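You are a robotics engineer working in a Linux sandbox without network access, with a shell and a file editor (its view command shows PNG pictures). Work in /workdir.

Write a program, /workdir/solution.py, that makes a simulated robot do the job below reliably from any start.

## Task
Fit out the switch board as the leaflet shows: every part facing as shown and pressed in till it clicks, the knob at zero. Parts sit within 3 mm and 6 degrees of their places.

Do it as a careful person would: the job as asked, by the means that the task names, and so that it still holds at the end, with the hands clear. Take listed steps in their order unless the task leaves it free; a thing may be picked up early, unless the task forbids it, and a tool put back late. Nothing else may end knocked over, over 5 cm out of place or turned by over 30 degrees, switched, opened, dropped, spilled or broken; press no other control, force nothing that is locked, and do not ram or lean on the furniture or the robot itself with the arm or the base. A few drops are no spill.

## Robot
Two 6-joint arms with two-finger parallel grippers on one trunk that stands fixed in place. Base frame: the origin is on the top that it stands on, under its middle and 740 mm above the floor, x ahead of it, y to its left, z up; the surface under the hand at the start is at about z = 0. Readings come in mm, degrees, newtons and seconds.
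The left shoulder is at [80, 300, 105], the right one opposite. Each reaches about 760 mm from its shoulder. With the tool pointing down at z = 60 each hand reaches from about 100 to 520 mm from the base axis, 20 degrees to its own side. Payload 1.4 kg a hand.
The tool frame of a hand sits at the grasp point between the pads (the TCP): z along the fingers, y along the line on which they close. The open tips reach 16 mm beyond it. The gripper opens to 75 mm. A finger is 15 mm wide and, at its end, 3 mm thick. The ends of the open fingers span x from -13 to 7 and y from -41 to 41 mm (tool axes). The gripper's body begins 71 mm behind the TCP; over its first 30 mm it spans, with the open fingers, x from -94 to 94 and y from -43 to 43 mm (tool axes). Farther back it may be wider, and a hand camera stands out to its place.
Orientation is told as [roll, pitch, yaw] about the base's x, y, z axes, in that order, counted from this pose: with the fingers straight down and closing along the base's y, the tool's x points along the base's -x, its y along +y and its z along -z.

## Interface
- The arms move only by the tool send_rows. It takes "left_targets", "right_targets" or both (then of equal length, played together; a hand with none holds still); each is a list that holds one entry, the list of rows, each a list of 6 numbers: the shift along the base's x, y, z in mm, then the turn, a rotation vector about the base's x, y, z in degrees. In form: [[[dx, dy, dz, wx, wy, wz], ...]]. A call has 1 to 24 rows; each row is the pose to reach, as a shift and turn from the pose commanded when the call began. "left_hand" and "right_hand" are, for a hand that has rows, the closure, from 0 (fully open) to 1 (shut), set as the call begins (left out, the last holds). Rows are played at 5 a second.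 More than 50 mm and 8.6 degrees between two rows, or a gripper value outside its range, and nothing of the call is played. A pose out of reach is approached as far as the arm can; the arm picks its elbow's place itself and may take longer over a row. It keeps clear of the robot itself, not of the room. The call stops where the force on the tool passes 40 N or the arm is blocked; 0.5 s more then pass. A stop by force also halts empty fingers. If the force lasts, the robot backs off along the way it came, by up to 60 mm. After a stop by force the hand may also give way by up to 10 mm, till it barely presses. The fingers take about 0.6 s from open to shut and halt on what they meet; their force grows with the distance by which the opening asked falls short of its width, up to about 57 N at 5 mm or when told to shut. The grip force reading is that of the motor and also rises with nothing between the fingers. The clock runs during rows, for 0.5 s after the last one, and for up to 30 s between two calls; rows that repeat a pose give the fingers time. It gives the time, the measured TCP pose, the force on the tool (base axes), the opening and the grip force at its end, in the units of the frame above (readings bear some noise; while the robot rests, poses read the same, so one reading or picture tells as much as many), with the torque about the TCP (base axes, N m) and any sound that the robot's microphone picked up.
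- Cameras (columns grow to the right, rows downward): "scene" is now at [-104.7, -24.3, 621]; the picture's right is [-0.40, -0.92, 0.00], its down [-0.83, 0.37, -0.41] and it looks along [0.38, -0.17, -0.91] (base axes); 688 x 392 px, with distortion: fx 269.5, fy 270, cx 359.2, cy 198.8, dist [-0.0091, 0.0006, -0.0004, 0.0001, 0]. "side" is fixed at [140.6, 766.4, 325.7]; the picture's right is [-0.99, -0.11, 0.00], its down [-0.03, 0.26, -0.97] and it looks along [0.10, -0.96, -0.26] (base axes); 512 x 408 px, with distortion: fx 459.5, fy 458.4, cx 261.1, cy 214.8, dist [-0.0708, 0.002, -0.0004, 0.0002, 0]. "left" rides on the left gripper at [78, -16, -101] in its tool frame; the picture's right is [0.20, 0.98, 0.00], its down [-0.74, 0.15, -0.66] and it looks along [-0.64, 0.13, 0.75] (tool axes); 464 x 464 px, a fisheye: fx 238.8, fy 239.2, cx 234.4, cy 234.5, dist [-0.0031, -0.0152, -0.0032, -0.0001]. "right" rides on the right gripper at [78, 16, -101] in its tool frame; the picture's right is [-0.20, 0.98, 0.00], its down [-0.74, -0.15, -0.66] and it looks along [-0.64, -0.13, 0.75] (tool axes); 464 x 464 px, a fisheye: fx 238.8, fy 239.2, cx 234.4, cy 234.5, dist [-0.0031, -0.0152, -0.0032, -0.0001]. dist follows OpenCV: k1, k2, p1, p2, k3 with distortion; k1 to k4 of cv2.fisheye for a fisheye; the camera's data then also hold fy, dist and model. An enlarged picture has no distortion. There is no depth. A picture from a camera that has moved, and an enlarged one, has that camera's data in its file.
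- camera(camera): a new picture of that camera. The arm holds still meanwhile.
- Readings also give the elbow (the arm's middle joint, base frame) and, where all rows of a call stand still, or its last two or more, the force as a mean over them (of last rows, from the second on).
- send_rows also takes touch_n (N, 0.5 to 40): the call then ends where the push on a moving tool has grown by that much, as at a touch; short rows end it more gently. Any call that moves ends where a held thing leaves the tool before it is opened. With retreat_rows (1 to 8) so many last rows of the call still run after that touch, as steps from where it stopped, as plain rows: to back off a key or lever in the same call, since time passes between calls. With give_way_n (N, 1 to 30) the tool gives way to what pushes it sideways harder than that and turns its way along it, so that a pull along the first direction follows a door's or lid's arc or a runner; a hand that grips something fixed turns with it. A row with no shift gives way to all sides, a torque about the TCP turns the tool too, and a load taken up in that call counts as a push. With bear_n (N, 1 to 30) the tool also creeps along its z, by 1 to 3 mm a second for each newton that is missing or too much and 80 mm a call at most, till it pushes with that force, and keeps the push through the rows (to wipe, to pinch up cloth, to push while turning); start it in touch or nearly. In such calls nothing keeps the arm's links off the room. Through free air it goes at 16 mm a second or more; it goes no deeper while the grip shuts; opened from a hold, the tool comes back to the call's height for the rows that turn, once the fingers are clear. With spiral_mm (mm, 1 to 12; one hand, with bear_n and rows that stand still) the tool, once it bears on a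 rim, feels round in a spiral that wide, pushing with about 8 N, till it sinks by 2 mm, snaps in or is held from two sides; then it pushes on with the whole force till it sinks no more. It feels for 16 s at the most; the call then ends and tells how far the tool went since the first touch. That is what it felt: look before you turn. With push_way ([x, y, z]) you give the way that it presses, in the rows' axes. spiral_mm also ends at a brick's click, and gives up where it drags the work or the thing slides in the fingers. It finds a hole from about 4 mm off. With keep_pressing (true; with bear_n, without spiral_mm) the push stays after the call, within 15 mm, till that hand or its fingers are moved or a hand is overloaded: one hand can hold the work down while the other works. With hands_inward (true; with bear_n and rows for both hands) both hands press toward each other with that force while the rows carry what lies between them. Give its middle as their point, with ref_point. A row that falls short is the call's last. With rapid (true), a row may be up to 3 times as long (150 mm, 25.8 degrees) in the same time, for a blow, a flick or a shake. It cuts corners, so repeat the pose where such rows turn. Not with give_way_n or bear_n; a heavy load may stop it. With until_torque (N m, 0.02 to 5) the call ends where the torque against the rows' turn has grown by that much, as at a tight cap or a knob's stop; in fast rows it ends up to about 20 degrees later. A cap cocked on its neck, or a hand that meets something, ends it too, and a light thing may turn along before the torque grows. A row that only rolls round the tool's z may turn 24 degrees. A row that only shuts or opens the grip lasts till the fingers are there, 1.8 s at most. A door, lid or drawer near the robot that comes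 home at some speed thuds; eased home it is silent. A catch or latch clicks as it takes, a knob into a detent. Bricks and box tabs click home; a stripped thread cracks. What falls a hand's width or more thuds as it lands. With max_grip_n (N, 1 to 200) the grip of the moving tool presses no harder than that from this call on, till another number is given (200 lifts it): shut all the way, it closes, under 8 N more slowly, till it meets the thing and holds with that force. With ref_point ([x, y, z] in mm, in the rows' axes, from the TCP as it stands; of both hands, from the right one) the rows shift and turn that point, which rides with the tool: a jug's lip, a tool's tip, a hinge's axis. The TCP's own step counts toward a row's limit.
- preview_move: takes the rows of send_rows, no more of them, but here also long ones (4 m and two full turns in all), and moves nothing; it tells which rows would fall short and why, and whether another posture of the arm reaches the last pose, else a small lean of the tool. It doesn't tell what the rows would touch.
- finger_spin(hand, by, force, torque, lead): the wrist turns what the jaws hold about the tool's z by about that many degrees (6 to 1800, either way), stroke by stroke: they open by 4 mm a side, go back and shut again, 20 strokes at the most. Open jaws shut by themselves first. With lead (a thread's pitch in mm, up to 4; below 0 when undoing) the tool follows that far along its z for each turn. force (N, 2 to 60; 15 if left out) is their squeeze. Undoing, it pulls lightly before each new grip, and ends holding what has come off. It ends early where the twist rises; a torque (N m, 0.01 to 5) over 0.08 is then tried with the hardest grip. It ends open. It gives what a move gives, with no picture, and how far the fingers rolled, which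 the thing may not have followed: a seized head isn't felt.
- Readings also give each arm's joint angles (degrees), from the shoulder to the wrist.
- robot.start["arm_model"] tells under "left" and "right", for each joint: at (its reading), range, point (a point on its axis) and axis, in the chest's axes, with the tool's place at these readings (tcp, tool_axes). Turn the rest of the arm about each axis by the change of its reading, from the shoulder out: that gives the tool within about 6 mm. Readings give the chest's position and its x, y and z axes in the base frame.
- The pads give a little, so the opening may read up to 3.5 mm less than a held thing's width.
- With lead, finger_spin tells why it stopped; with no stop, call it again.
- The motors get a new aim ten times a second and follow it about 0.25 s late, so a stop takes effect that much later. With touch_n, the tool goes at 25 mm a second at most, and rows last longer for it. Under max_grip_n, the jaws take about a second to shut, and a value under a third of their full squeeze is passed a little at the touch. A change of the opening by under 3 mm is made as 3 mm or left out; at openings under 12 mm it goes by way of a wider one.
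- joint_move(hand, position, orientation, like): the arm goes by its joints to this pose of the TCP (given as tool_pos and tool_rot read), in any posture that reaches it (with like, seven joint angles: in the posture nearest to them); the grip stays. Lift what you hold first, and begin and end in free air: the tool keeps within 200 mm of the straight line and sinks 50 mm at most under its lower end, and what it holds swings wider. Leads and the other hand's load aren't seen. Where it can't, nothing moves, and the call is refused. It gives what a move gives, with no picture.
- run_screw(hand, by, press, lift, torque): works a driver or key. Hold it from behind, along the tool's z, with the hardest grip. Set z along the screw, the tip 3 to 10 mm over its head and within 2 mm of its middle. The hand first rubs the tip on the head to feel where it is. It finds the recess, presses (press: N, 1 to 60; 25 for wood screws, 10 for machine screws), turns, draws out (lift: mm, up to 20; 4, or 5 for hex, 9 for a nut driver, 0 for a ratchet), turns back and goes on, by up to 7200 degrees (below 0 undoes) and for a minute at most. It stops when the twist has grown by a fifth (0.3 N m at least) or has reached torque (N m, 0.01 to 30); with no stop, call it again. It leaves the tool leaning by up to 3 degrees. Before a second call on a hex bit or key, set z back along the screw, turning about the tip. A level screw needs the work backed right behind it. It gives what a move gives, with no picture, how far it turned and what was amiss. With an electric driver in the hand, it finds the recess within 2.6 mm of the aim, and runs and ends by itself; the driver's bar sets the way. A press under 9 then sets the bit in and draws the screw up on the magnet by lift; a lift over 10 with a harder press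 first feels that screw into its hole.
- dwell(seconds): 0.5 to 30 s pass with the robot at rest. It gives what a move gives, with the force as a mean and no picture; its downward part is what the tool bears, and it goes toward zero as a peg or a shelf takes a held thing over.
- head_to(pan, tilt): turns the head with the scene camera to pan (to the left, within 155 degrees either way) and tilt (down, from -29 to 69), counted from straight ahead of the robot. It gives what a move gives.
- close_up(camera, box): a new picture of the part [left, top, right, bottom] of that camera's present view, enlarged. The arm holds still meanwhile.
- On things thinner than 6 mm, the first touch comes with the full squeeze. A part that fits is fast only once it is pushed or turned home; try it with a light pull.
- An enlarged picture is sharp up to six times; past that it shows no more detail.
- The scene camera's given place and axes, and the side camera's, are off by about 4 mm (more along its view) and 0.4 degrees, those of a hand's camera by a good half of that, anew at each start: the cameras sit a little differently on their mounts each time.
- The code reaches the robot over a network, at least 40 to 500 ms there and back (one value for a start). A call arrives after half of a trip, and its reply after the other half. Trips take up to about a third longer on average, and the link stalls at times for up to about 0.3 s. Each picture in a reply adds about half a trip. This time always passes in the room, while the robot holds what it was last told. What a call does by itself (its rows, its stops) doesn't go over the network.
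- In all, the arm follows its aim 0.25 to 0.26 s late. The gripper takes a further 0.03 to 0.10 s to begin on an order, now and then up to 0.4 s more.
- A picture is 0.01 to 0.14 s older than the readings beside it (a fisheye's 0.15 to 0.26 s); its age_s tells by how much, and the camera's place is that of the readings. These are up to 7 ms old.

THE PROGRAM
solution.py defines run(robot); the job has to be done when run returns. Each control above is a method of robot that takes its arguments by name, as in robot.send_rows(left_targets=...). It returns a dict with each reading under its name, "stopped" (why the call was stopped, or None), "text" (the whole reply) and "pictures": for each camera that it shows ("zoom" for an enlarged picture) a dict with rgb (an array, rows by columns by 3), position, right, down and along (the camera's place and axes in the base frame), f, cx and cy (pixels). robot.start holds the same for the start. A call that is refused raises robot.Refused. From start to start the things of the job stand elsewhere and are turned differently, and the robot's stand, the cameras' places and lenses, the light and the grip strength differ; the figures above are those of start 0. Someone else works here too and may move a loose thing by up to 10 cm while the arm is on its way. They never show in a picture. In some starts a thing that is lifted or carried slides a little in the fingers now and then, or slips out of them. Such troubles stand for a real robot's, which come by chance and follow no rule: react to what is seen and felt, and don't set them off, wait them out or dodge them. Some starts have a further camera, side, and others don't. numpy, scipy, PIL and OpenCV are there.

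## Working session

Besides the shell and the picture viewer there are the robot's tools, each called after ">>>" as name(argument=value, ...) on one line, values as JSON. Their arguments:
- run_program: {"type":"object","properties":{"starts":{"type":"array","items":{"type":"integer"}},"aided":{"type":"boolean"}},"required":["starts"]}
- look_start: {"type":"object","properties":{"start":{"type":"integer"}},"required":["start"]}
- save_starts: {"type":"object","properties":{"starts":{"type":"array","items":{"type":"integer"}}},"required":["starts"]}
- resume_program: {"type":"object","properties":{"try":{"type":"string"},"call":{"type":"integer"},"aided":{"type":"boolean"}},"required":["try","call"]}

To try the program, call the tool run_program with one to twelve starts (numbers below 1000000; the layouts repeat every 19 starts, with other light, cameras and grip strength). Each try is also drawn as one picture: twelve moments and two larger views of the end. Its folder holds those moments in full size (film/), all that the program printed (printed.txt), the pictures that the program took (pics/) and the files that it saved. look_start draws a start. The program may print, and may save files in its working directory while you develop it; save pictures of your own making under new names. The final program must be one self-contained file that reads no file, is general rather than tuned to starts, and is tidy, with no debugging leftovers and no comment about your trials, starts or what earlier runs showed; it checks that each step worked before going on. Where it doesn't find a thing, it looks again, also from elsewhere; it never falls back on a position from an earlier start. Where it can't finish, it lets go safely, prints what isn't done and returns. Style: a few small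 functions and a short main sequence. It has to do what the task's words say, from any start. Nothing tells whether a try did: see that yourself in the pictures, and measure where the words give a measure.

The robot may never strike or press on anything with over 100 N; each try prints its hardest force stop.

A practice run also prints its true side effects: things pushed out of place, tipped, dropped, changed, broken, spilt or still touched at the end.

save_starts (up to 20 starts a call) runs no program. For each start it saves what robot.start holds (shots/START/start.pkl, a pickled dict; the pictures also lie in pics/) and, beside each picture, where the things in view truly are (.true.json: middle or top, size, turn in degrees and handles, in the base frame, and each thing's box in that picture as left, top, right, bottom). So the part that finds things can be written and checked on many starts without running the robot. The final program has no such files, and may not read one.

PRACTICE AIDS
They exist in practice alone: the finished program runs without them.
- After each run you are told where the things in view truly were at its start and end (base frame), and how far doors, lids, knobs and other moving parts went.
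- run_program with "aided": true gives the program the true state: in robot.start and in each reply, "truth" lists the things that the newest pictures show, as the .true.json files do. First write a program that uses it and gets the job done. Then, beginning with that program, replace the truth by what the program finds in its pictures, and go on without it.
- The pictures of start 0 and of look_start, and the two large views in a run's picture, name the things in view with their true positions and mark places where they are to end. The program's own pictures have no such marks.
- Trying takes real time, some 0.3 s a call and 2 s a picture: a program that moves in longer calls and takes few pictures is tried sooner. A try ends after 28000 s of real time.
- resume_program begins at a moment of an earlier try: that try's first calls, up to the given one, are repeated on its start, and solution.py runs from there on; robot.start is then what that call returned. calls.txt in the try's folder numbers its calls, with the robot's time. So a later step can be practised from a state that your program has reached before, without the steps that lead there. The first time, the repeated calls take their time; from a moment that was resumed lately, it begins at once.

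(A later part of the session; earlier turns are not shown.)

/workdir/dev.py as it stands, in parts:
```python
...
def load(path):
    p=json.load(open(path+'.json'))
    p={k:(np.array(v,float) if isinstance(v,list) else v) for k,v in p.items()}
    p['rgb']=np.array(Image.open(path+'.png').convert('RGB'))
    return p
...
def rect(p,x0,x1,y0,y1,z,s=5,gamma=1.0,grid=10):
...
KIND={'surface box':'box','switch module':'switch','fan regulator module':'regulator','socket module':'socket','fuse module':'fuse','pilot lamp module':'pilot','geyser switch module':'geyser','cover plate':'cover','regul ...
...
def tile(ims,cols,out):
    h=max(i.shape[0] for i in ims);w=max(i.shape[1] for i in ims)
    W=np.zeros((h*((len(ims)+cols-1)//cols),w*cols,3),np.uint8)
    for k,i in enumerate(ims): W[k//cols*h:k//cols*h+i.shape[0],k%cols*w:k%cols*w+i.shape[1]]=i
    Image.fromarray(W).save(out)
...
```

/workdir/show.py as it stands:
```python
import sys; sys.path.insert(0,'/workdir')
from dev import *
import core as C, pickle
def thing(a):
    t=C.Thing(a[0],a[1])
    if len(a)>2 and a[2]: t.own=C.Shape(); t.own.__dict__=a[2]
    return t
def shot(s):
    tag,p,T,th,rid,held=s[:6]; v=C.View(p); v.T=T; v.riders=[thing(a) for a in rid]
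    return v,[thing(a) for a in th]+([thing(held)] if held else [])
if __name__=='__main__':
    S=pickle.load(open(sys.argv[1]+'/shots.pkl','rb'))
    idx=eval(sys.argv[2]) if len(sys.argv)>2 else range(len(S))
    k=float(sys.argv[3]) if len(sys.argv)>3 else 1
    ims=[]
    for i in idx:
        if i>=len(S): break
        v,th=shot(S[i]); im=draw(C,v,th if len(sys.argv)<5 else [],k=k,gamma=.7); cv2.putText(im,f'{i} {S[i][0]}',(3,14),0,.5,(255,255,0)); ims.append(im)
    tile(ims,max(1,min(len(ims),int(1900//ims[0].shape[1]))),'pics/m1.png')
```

View /workdir/start0/pics/000_scene.png

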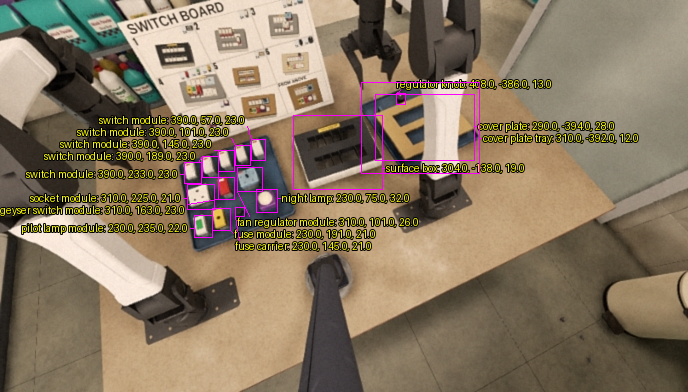

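```bash
cd /workdir && ls runs | tail -20; ls runs/013_start7 runs/013_start7/pics | head -60; cat runs/013_start7/printed.txt | head -120; python3 -c "
import json
t=json.load(open('shots/7/pics/000_scene.true.json'))
print(t.keys())
for o in t['things']: print(o)
"; cat ba.py
```

```text
002_start0
003_start7
004_start7
005_start7
006_start26
006_start7
007_start26
008_start7
009_start0
010_start0
011_start26
012_start26
012_start45
013_start26
dict_keys(['time_s', 'things'])
{'name': 'surface box', 'centre': [340.0, -20.0, 19.0], 'size': [204.0, 154.0, 38.0], 'yaw': -90.0, 'tilt': 0, 'foot_top_z': [0.0, 38.0], 'box': [312, 234, 414, 305]}
{'name': 'switch module', 'centre': [440.0, 333.0, 23.0], 'size': [22.0, 44.0, 38.0], 'yaw': -90.0, 'tilt': 0, 'foot_top_z': [4.0, 42.0], 'box': [200, 222, 217, 246]}
{'name': 'switch module', 'centre': [440.0, 289.0, 23.0], 'size': [22.0, 44.0, 38.0], 'yaw': -90.0, 'tilt': 0, 'foot_top_z': [4.0, 42.0], 'box': [220, 222, 236, 245]}
{'name': 'switch module', 'centre': [440.0, 245.0, 23.0], 'size': [22.0, 44.0, 38.0], 'yaw': -90.0, 'tilt': 0, 'foot_top_z': [4.0, 42.0], 'box': [239, 222, 254, 245]}
{'name': 'switch module', 'centre': [440.0, 201.0, 23.0], 'size': [22.0, 44.0, 38.0], 'yaw': -90.0, 'tilt': 0, 'foot_top_z': [4.0, 42.0], 'box': [259, 222, 272, 245]}
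{'name': 'switch module', 'centre': [440.0, 157.0, 23.0], 'size': [22.0, 44.0, 38.0], 'yaw': -90.0, 'tilt': 0, 'foot_top_z': [4.0, 42.0], 'box': [278, 221, 291, 244]}
{'name': 'fan regulator module', 'centre': [360.0, 201.0, 26.0], 'size': [44.0, 44.0, 43.0], 'yaw': -90.0, 'tilt': 0, 'foot_top_z': [4.0, 47.0], 'box': [247, 250, 272, 274]}
{'name': 'socket module', 'centre': [360.0, 325.0, 21.0], 'size': [44.0, 44.0, 33.0], 'yaw': -90.0, 'tilt': 0, 'foot_top_z': [4.0, 37.0], 'box': [187, 250, 217, 276]}
{'name': 'fuse module', 'centre': [280.0, 291.0, 21.0], 'size': [22.0, 44.0, 33.0], 'yaw': -90.0, 'tilt': 0, 'foot_top_z': [4.0, 37.0], 'box': [197, 282, 218, 310]}
{'name': 'pilot lamp module', 'centre': [280.0, 335.0, 22.0], 'size': [22.0, 44.0, 36.0], 'yaw': -90.0, 'tilt': 0, 'foot_top_z': [4.0, 40.0], 'box': [174, 283, 196, 310]}
{'name': 'geyser switch module', 'centre': [360.0, 263.0, 23.0], 'size': [22.0, 44.0, 38.0], 'yaw': -90.0, 'tilt': 0, 'foot_top_z': [4.0, 42.0], 'box': [222, 250, 239, 275]}
{'name': 'cover plate', 'centre': [347.0, -334.0, 28.0], 'size': [220.0, 170.0, 8.0], 'yaw': -91.0, 'tilt': 0, 'foot_top_z': [24.0, 32.0], 'box': [447, 227, 556, 295]}
{'name': 'regulator knob', 'centre': [465.0, -335.0, 13.0], 'size': [27.0, 27.0, 17.0], 'yaw': -91.0, 'tilt': 0, 'foot_top_z': [4.0, 21.0], 'box': [482, 216, 495, 228]}
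{'name': 'fuse carrier', 'centre': [280.0, 245.0, 21.0], 'size': [17.0, 17.0, 30.0], 'yaw': -90.0, 'tilt': 0, 'foot_top_z': [6.0, 36.0], 'box': [225, 288, 236, 300]}
{'name': 'night lamp', 'centre': [280.0, 175.0, 32.0], 'size': [40.0, 42.0, 51.0], 'yaw': -90.0, 'tilt': 0, 'foot_top_z': [6.0, 57.0], 'box': [253, 281, 277, 304]}
{'name': 'module tray', 'centre': [360.0, 245.0, 11.0], 'size': [250.0, 260.0, 21.0], 'yaw': -90.0, 'tilt': 0, 'foot_top_z': [0.0, 21.0], 'box': [163, 219, 303, 326]}
import sys,time; sys.path.insert(0,'/workdir')
from dev import *
import core as C
from scipy.spatial import cKDTree
np.set_printoptions(precision=2,suppress=True,linewidth=150)
def bundle(views,keys,rounds):
    for reach in rounds:
        S0=C.make_shapes(); C.SHAPES.update(S0)
        D={}
        for k in keys:
            C.G[k]+=0.1; S1=C.make_shapes(); C.G[k]-=0.1
            for kind in S0:
                a,b=S0[kind].rows,S1[kind].rows
                f=lambda r:np.c_[r[:,0],3*np.abs(r[:,1]),3*(r[:,2]+r[:,3])]
                j=cKDTree(f(b)).query(f(a))[1]; d=b[j,0]-a[:,0]; d-=a[:,1]*np.sum(d*a[:,1],1)[:,None]
                d[np.linalg.norm(d,axis=1)>0.35]=0
                D[k,kind]=d/0.1
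        H=np.eye(len(keys))*2; g=np.zeros(len(keys)); ms=[]
        for v,th,others in views:
            C.fit(v,np.array([8,8,8,4,4,4.]),{t:C.FIXED for t in th},others,(reach,reach))
            ms.append(C.total_match(th))
            Js=[];os=[];ws=[]
            for t in th:
                rows=C.outline(v,t,th+others)
                if not len(rows): continue
                idx=cKDTree(t.shape.rows.reshape(-1,18)).query(rows.reshape(-1,18))[1]
                P,uv,n,sl=C.trace(v,t.T,rows); o,w=C.find_edges(v,uv,n,rows[:,5],reach)
                Jg=np.stack([np.sum(sl*(D[k,t.kind][idx]@t.T[:3,:3].T),1) for k in keys],1)
                Js.append(np.c_[Jg,-sl,-np.radians(np.cross(P-v.T[:3,3],sl))]);os.append(o);ws.append(w/(1+(o/(.5*reach))**2)**2)
            J=np.vstack(Js);o=np.concatenate(os);w=np.concatenate(ws);n=len(keys)
            A=J.T@(J*w[:,None]);b=J.T@(w*o);K=A[:n,n:]@np.linalg.inv(A[n:,n:]+np.eye(6)*.02)
            H+=A[:n,:n]-K@A[n:,:n];g+=b[:n]-K@b[n:]
        d=np.linalg.solve(H,g)
        for k,x in zip(keys,d): C.G[k]=round(C.G[k]+float(np.clip(x,-1,1)),2)
        for k in ('bev','kb','fb','nb'): C.G[k]=max(C.G[k],0.05)
        print(reach,np.mean(ms).round(3),np.abs(d).max().round(2),flush=True)
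    C.SHAPES.update(C.make_shapes()); print(np.array(ms))
    sd=np.sqrt(np.diag(np.linalg.inv(H)))
    print(' '.join(f'{k}={C.G[k]}({s:.2f})' for k,s in zip(keys,sd)))
if __name__=='__main__':
    views=[]
    for run,par,zs in [('005_start7','006_left',[7,8]),('005_start7','012_left',[13]),('005_start7','019_left',[20,21,23]),('005_start7','029_left',[30,31,32,33]),('004_start7','105_left',[106]),('004_start7','111_left',[112]),
                       ('005_start7','052_scene',[54]),('005_start7','055_side',[56,57]),('003_start7','002_scene',[12,13,14,15])]:
        v=C.View(load(f'runs/{run}/pics/{par}')); T0=v.T.copy(); th=[t for t in truth_things(C,7) if t.kind!='knob']
        C.locate_camera(v,th,th,np.array([8,8,8,4,4,4.]))
        for z in zs:
            w=C.View(load(f'runs/{run}/pics/{z:03d}_zoom')); w.T=v.T@C.inv(T0)@w.T
            C.locate_camera(w,th,th,np.array([3,3,3,1,1,1.]))
            views.append((w,th,[]))
    keys=[k for k in C.G if k[0] not in 'ck' and k not in('xw','xl')]
    bundle(views,keys,(10,10,8,8,6,6,4,4,3,3,2,2,2))
    json.dump(C.G,open('/tmp/G.json','w'))
    tile([draw(C,v,th,k=1,gamma=.7) for v,th,_ in views[:12]],4,'pics/m1.png')ls: cannot access 'runs/013_start7': No such file or directory
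ls: cannot access 'runs/013_start7/pics': No such file or directory
cat: runs/013_start7/printed.txt: No such file or directory
```

```bash
cd /workdir && cat runs/013_start26/printed.txt | head -120; ls runs/013_start26 runs/013_start26/pics | head -30; python3 show.py runs/013_start26 "range(0,12)" 1
```

```text
  look 0.68 [ 3.65  7.12  4.9   0.72  0.37 -0.38]
  look 0.7 [-0.54  0.17  0.53 -0.25 -0.21 -0.21]
hover [ 1.46  1.41  0.23  0.26  0.19 -0.58] 0.6260368427089685
  look 0.71 [-0.12 -0.31  0.25 -0.12 -0.1  -0.01]
hover [ 0.46 -0.54 -0.65 -0.19  0.06 -0.08] 0.626183494706083
down [ 0.56 -0.83  0.07  0.05  0.2  -0.19]
  look 0.72 [-0.14 -0.53  0.46  0.39  0.01 -0.13]
width 43.5 [ 0.63  0.15 -0.05 -0.34  0.19 -0.04]
  examine 0.66 [-1.02  0.64  0.49 -0.05 -0.48 -0.29] cam [-0.32 -0.28 -1.14  0.33 -0.15 -0.19] sq [ 0.64 -0.05 -0.29]
  look 0.86 [-1.84  3.39 -1.06  0.51 -0.16 -0.12]
  examine 0.71 [ 0.1   0.   -0.28 -0.22 -0.06 -0.16] cam [-0.15  0.21 -0.17  0.16 -0.05  0.13] sq [ 0.64 -0.27 -0.46]
 pre [-0.44 -0.87  0.99  0.03  0.14  0.  ]
  look 0.79 [ 1.59  2.15 -0.11 -0.06  0.14  0.34]
  examine 0.74 [ 1.51 -0.64 -1.31  0.36  1.34  0.06] cam [-0.14 -0.24 -0.3   0.13 -0.13  0.01] sq [-0.01  0.08 -0.4 ]
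over [-1.37 -4.66  0.49 -1.37 -0.21 -0.16] [-0.07 -0.19 -0.04 -0.02 -0.26 -0.05] [0.4  1.35 0.94 0.87 0.94 0.84]
 pre [ 1.46 -0.43  0.94  0.03 -0.5  -0.15]
  look 0.8 [ 0.4   0.4  -0.01 -0.1   0.05 -0.08]
  examine 0.69 [-1.36  0.69  1.16 -0.45 -1.16 -0.17] cam [-0.   -0.28 -0.35  0.22 -0.26 -0.05] sq [ 0.68 -0.36 -0.57]
over [ 0.28  1.05  2.1   1.08  0.1  -0.35] [-0.04 -0.22 -0.07 -0.08 -0.15 -0.09] [0.41 1.33 0.92 0.9  0.99 0.82]
 pre [ 0.89 -0.2   0.25 -0.21 -0.04  0.02]
  look 0.79 [ 0.21  0.4   0.56 -0.18  0.22  0.08]
  examine 0.71 [-0.07 -0.    0.09  0.02 -0.08  0.02] cam [-0.14 -0.09 -0.23  0.09 -0.09 -0.01] sq [ 0.68 -0.34 -0.55]
over [ 0.83 -0.37 -0.01 -0.04 -0.19  0.02] [-0.08 -0.22 -0.08 -0.12 -0.2  -0.12] [0.4  1.33 0.92 0.91 0.96 0.81]
 pre [-0.79 -2.39 -1.63  0.18 -0.02  0.07]
  look 0.8 [ 0.1   0.2   0.13 -0.12  0.08  0.03]
  examine 0.72 [-0.04  0.03 -0.01 -0.06 -0.09 -0.03] cam [-0.17 -0.19 -0.27  0.07 -0.11 -0.01] sq [ 0.72 -0.39 -0.59]
over [-0.81 -2.35 -1.51  0.32  0.07  0.02] [ 0.07 -0.1  -0.14 -0.17 -0.13  0.04] [0.46 1.39 0.89 0.94 1.   0.87]
 pre [ 1.14  1.53  0.42 -0.02 -0.1  -0.12]
  look 0.8 [ 0.15  0.3   0.2  -0.13  0.08  0.05]
  examine 0.7 [ 1.17 -0.53 -0.99  0.3   1.05  0.15] cam [-0.27  0.03 -0.21  0.11 -0.05 -0.01] sq [ 0.19 -0.11 -0.44]
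over [ 1.79 -0.17 -0.28 -1.05 -0.38  0.06] [-0.02 -0.14 -0.12 -0.17 -0.13 -0.09] [0.42 1.37 0.9  0.94 1.   0.82]
in [ -2.29   0.28 -15.57   0.92   1.34   0.  ] [ 3.5 -2.9  7.2]
  look 0.8 [-1.65 -1.06 -0.24  0.11  0.21 -0.35]
  examine 0.73 [ 0.3  -0.14 -0.28  0.01  0.29 -0.15] cam [-0.32 -0.04 -0.13  0.08 -0.04 -0.02] sq [ 0.05 -0.1  -0.58]
in [  0.15   0.95 -15.38   0.46   1.13   0.06]
   >> the left tool went since the first touch: [0.2, 0.0, -0.3]
  look 0.76 [ 0.82  0.9  -0.21 -0.28  0.23  0.38]
  examine 0.66 [-1.57  0.69  1.42 -0.3  -1.3  -0.02] cam [-0.39 -0.14 -0.17  0.13 -0.15 -0.  ] sq [ 0.73 -0.38 -0.61]
in [ -1.92   5.76 -14.8    5.8    3.28   0.53]
  look 0.75 [ 0.29  0.78  0.29  0.1  -0.15  0.36]
rest [-0.67 -0.87  3.25 -0.06  0.24  2.94] 0.36938042271282334
  look 0.68 [ 1.68  0.83  0.19 -0.    0.06  0.02]
above [-2.25  1.23 -9.15  0.3   0.15 -0.03]
touch [-2.35  1.26 -6.86  0.67  0.64 -0.03] [ 5.1 -3.1  8.5]
push 5 [-1.53  1.48 -6.06  0.66  0.64  0.08] [ 3.  -0.9  7.9] [-0.02  1.9   1.59  1.39  0.17  0.05]
push 10 [-1.1   0.9  -4.72  0.57  0.45  0.04] [ 1.  -1.8 11.1] [0.02 3.19 2.34 2.36 0.41 0.14]
push 15 [-0.49  0.2  -4.31  0.37  0.26 -0.01] [-0.3 -0.5 11.8] [0.02 3.88 2.89 2.98 0.56 0.21]
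push 20 [ 0.4   0.68 -3.94  0.27  0.16  0.12] [ 0.9 -1.5 16.1] [-0.12  4.57  3.44  3.73  0.73  0.3 ]
push 25 [ 0.42 -0.   -3.29  0.18  0.06  0.15] [ 0.7 -1.7 18.1] [-0.05  5.28  3.9   4.53  0.93  0.49]
push 30 [ 0.73  0.   -2.5   0.18 -0.04  0.18] [-0.9 -0.9 19.3] [-0.05  6.    4.31  5.45  1.18  0.6 ]
push 35 [ 2.08 -1.37 -0.65 -0.11 -0.43  0.2 ] [ 0.6 -1.7 22.8] [-0.01  6.68  4.56  6.16  1.4   0.75]
  look 0.74 [-0.25 -1.07  0.02  0.07 -0.14 -0.07]
seated [-1.17  0.03  3.17 -0.07  0.34  3.72] 0.3697483025525414
  look 0.67 [ 0.7  -1.25  0.38 -0.23  0.2  -0.1 ]
  look 0.67 [-0.08  0.21  0.5  -0.24 -0.1   0.02]
hover [ 0.27 -0.56  0.27  0.14  0.28 -0.13] 0.6425220032895157
down [ 0.24 -0.9  -0.7   0.22  0.01 -0.12]
  look 0.69 [ 0.2  -0.7   0.23  0.2  -0.12  0.01]
width 43.5 [-0.09 -0.23 -0.81  0.04  0.14 -0.19]
  examine 0.65 [-1.    0.9   0.73 -0.56 -0.25 -0.29] cam [-0.33  0.11 -0.48  0.12  0.02 -0.13] sq [ 0.9  -0.56 -0.29]
  look 0.69 [-0.08 -1.37 -0.33  0.17 -0.2  -0.44]
  examine 0.7 [ 0.   -0.19 -0.12  0.43 -0.08  0.36] cam [-0.25 -0.56 -0.13  0.27  0.13  0.13] sq [ 0.71 -0.12  0.07]
 pre [ 0.5   0.73  1.84 -0.28 -0.44  0.01]
  look 0.69 [ 0.76  1.84 -1.64 -0.17  0.23  0.01]
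  examine 0.73 [ 0.08  0.03 -0.18 -0.25 -0.06 -0.21] cam [-0.07  0.01 -0.12  0.06 -0.02 -0.04] sq [ 0.73 -0.37 -0.14]
over [-0.12 -1.13  3.44 -0.1  -0.46 -0.25] [-0.1  -0.36  0.1  -0.16 -0.15 -0.16] [0.39 1.48 0.99 0.93 0.99 0.79]
 pre [ 0.68 -0.54  1.07 -0.4  -0.09  0.26]
  look 0.69 [ 0.07  0.36 -0.01 -0.12 -0.04  0.06]
  examine 0.71 [ 0.01 -0.02 -0.01  0.05  0.    0.04] cam [-0.16  0.1  -0.09  0.08 -0.   -0.02] sq [ 0.72 -0.32 -0.1 ]
over [ 0.75 -0.98  1.16 -0.35 -0.08  0.3 ] [-0.14 -0.43  0.13 -0.24 -0.22 -0.09] [0.37 1.51 1.01 0.97 0.96 0.82]
 pre [ 0.06  0.12 -0.07 -0.07  0.13  0.04]
  look 0.7 [ 0.04 -0.11  0.16 -0.02  0.02  0.05]
  examine 0.71 [ 0.05 -0.04 -0.04  0.07  0.05  0.05] cam [-0.18  0.11 -0.1   0.09  0.01 -0.01] sq [ 0.67 -0.24 -0.05]
over [ 0.16 -0.   -0.15 -0.18  0.04  0.14] [-0.17 -0.41  0.1  -0.22 -0.27 -0.1 ] [0.36 1.51 1.   0.96 0.93 0.81]
in [-0.41 -0.6  -0.32 -0.03 -0.07 -0.19] [-0.1  0.8  1.8]
  look 0.62 [ 0.13 -1.49  2.09 -0.05 -0.25 -0.02]
  examine 0.7 [-0.62  0.04  0.46  0.15 -0.59  0.13] cam [-0.18  0.22 -0.16  0.1   0.06 -0.02] sq [ 0.71 -0.09  0.08]
in [-0.53  1.41 -1.95  0.51  0.01  0.03]
  look 0.77 [-0.05 -0.84 -0.34  0.1   0.18  0.02]
rest [-0.13  0.45  3.22 -0.02 -0.03 -0.02] 0.7389140270843472
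  look 0.71 [ 1.16  1.1   0.11 -0.12 -0.01 -0.04]
above [-1.07 -2.93 -7.86  0.19 -0.21 -0.37]
touch [-1.01 -1.28 -1.52 -0.01  0.38 -0.09] [ 2.1 -0.6  3.8]
push 5 [-0.77 -2.35 -1.19 -0.    0.1  -0.22] [-0.8  1.2  3.1] [ 0.18  1.54  0.84  1.48 -0.07  0.1 ]
push 10 [ 0.84 -2.57 -0.09 -0.2  -0.19 -0.04] [-0.1  2.2  7.2] [0.08 3.   1.66 2.29 0.18 0.26]
push 15 [ 1.55 -3.    0.83 -0.5  -0.29 -0.  ] [-0.1 -0.2  9.8] [-0.01  3.68  2.15  3.03  0.2   0.32]
push 20 [ 1.87 -3.8   1.75 -0.7  -0.48 -0.05] [-1.2  1.  12. ] [0.03 4.36 2.66 3.77 0.37 0.42]
push 25 [ 1.99 -4.2   2.31 -0.79 -0.58 -0.02] [-0.1  1.9 13.1] [0.06 5.08 3.18 4.58 0.56 0.57]
   >> heard: snap
push 30 [ 1.8  -4.    3.4  -0.79 -0.67  0.  ] [-1.   0.8 16.9] [0.08 5.7  3.72 5.53 0.82 0.7 ]
push 35 [ 2.7  -4.23  4.34 -0.99 -0.77  0.04] [ 0.5 -0.2 19. ] [-0.02  6.45  4.11  6.4   0.91  0.74]
  look 0.79 [ 0.78 -0.17  0.18  0.08  0.04  0.14]
seated [-0.05  1.42  3.13 -0.03  0.08  0.37] 0.736322048503029
  look 0.68 [ 0.08 -0.12  0.45 -0.49 -0.4   0.31]
  look 0.61 [-0.18 -0.47  0.69 -0.26 -0.07 -0.02]
hover [-1.11  2.38  1.34  0.12  0.34 -1.93] 0.19497662293842488
  look 0.63 [-0.08 -0.03 -0.03  0.11 -0.05  0.1 ]
hover [ 0.03 -0.15 -0.57  0.06 -0.04  0.01] 0.18905107093415438
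moved
runs/013_start26:
calls.txt
film
film.png
log.pkl
pics
printed.txt
shots.pkl
solution.py

runs/013_start26/pics:
000_left.json
000_left.png
000_right.json
000_right.png
000_scene.json
000_scene.png
000_side.json
000_side.png
004_left.json
004_left.png
006_left.json
006_left.png
009_left.json
009_left.png
011_left.json
011_left.png
015_zoom.json
015_zoom.png
017_left.json
```

View /workdir/pics/m1.png

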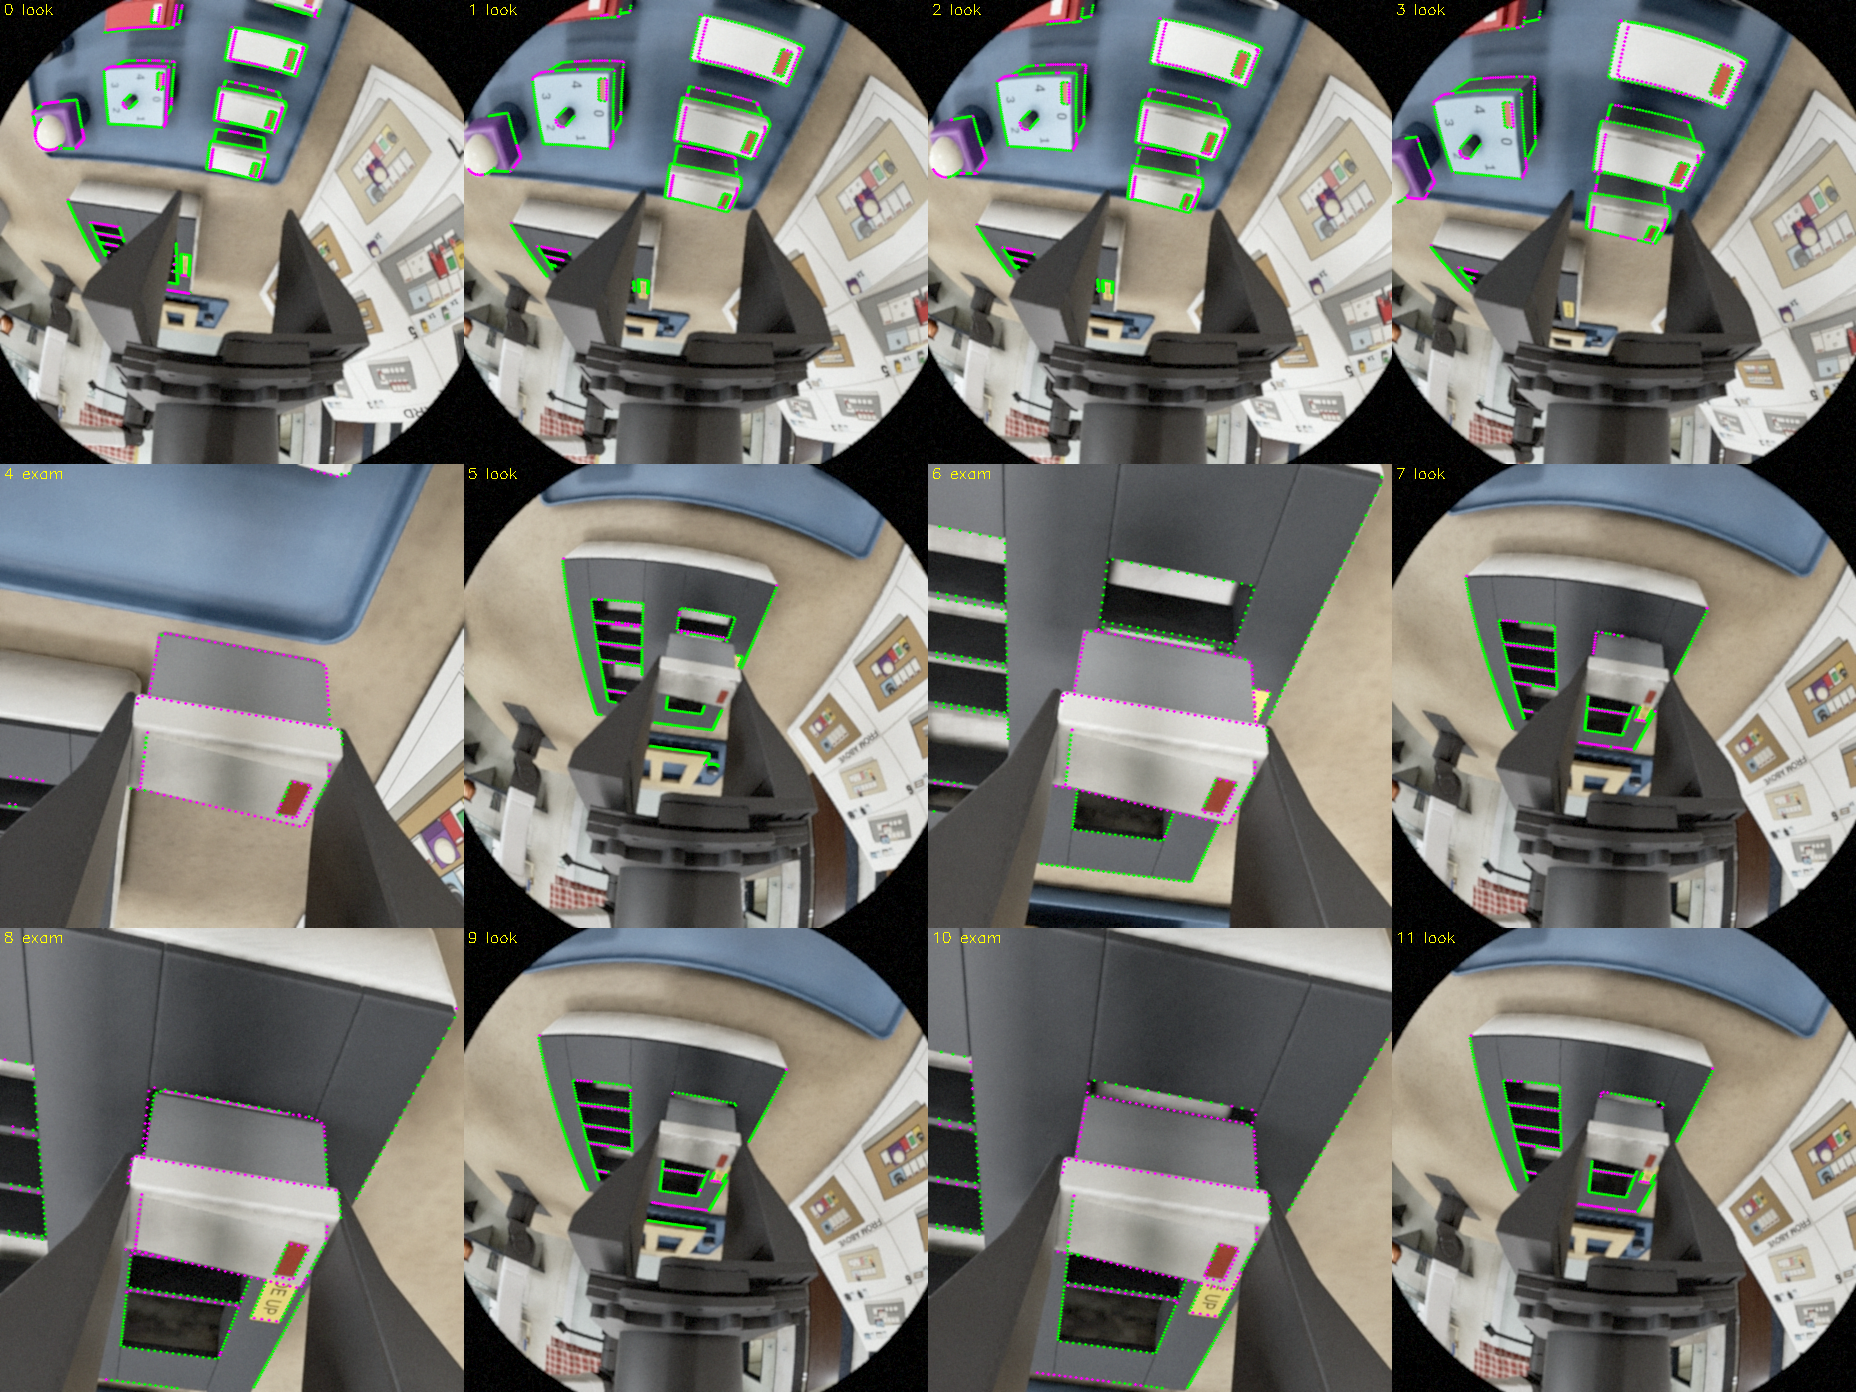

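```bash
cd /workdir && python3 -c "
from dev import *
ims=[]
for s in range(19):
    p=load(f'shots/{s}/pics/000_scene')
    im=rect(p,-50,750,-700,600,10,s=0.36,gamma=.85,grid=100); cv2.putText(im,str(s),(400,280),0,.8,(255,0,0),2); ims.append(im)
tile(ims,4,'pics/m1.png')
for s in range(19):
    t={o['name']:o for o in json.load(open(f'shots/{s}/pics/000_scene.true.json'))['things']}
    print(s,[(k[:8],t[k]['centre'][:2],t[k]['yaw'],t[k]['size'] if s==0 else '') for k in t if k in('surface box','module tray','cover plate tray','regulator knob')],[k for k in t if k not in KIND and 'tray' not in k])
"
```

```text
0 [('surface ', [304.0, -138.0], -93.0, [204.0, 154.0, 38.0]), ('regulato', [408.0, -386.0], -86.0, [27.0, 27.0, 17.0]), ('cover pl', [310.0, -392.0], -86.0, [250.0, 260.0, 24.0])] []
1 [('surface ', [340.0, -20.0], -90.0, ''), ('regulato', [481.0, -265.0], -90.0, ''), ('cover pl', [383.0, -264.0], -90.0, '')] []
2 [('surface ', [385.0, -76.0], -49.0, ''), ('regulato', [643.0, -213.0], -39.0, ''), ('cover pl', [580.0, -289.0], -39.0, '')] []
3 [('surface ', [356.0, 5.0], -90.0, ''), ('regulato', [460.0, -271.0], -91.0, ''), ('module t', [360.0, 295.0], -90.0, '')] []
4 [('surface ', [290.0, 30.0], -90.0, ''), ('regulato', [419.0, -254.0], -97.0, ''), ('module t', [310.0, 295.0], -90.0, '')] []
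5 [('surface ', [311.0, -135.0], -91.0, ''), ('regulato', [395.0, -418.0], -100.0, ''), ('cover pl', [298.0, -401.0], -100.0, '')] []
6 [('surface ', [374.0, -118.0], -89.0, ''), ('regulato', [443.0, -378.0], -85.0, ''), ('cover pl', [345.0, -386.0], -85.0, '')] []
7 [('surface ', [340.0, -20.0], -90.0, ''), ('regulato', [465.0, -335.0], -91.0, ''), ('module t', [360.0, 245.0], -90.0, '')] []
8 [('surface ', [396.0, 26.0], -93.0, ''), ('regulato', [449.0, -281.0], -106.0, ''), ('module t', [360.0, 295.0], -90.0, '')] []
9 [('surface ', [340.0, 30.0], -90.0, ''), ('regulato', [454.0, -272.0], -99.0, ''), ('module t', [360.0, 295.0], -90.0, '')] []
10 [('surface ', [319.0, -191.0], -92.0, ''), ('regulato', [406.0, -472.0], -84.0, '')] ['switch board leaflet']
11 [('surface ', [333.0, -3.0], -93.0, ''), ('regulato', [420.0, -290.0], -89.0, ''), ('cover pl', [322.0, -291.0], -89.0, '')] []
12 [('surface ', [369.0, -48.0], -103.0, ''), ('regulato', [438.0, -333.0], -96.0, ''), ('module t', [368.0, 247.0], -91.0, '')] []
13 [('surface ', [340.0, -120.0], -90.0, ''), ('regulato', [464.0, -371.0], -80.0, ''), ('cover pl', [367.0, -388.0], -80.0, '')] []
14 [('surface ', [358.0, -37.0], -94.0, ''), ('regulato', [439.0, -294.0], -78.0, ''), ('module t', [360.0, 245.0], -90.0, '')] []
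15 [('surface ', [349.0, 24.0], -93.0, ''), ('regulato', [425.0, -337.0], -122.0, ''), ('module t', [360.0, 295.0], -90.0, '')] []
16 [('surface ', [342.0, -72.0], -91.0, ''), ('regulato', [469.0, -329.0], -85.0, ''), ('cover pl', [371.0, -338.0], -85.0, '')] []
17 [('surface ', [360.0, -122.0], -90.0, ''), ('regulato', [455.0, -437.0], -97.0, ''), ('cover pl', [358.0, -426.0], -97.0, '')] []
18 [('surface ', [381.0, -61.0], -84.0, ''), ('regulato', [440.0, -334.0], -77.0, ''), ('cover pl', [345.0, -357.0], -77.0, '')] []
```

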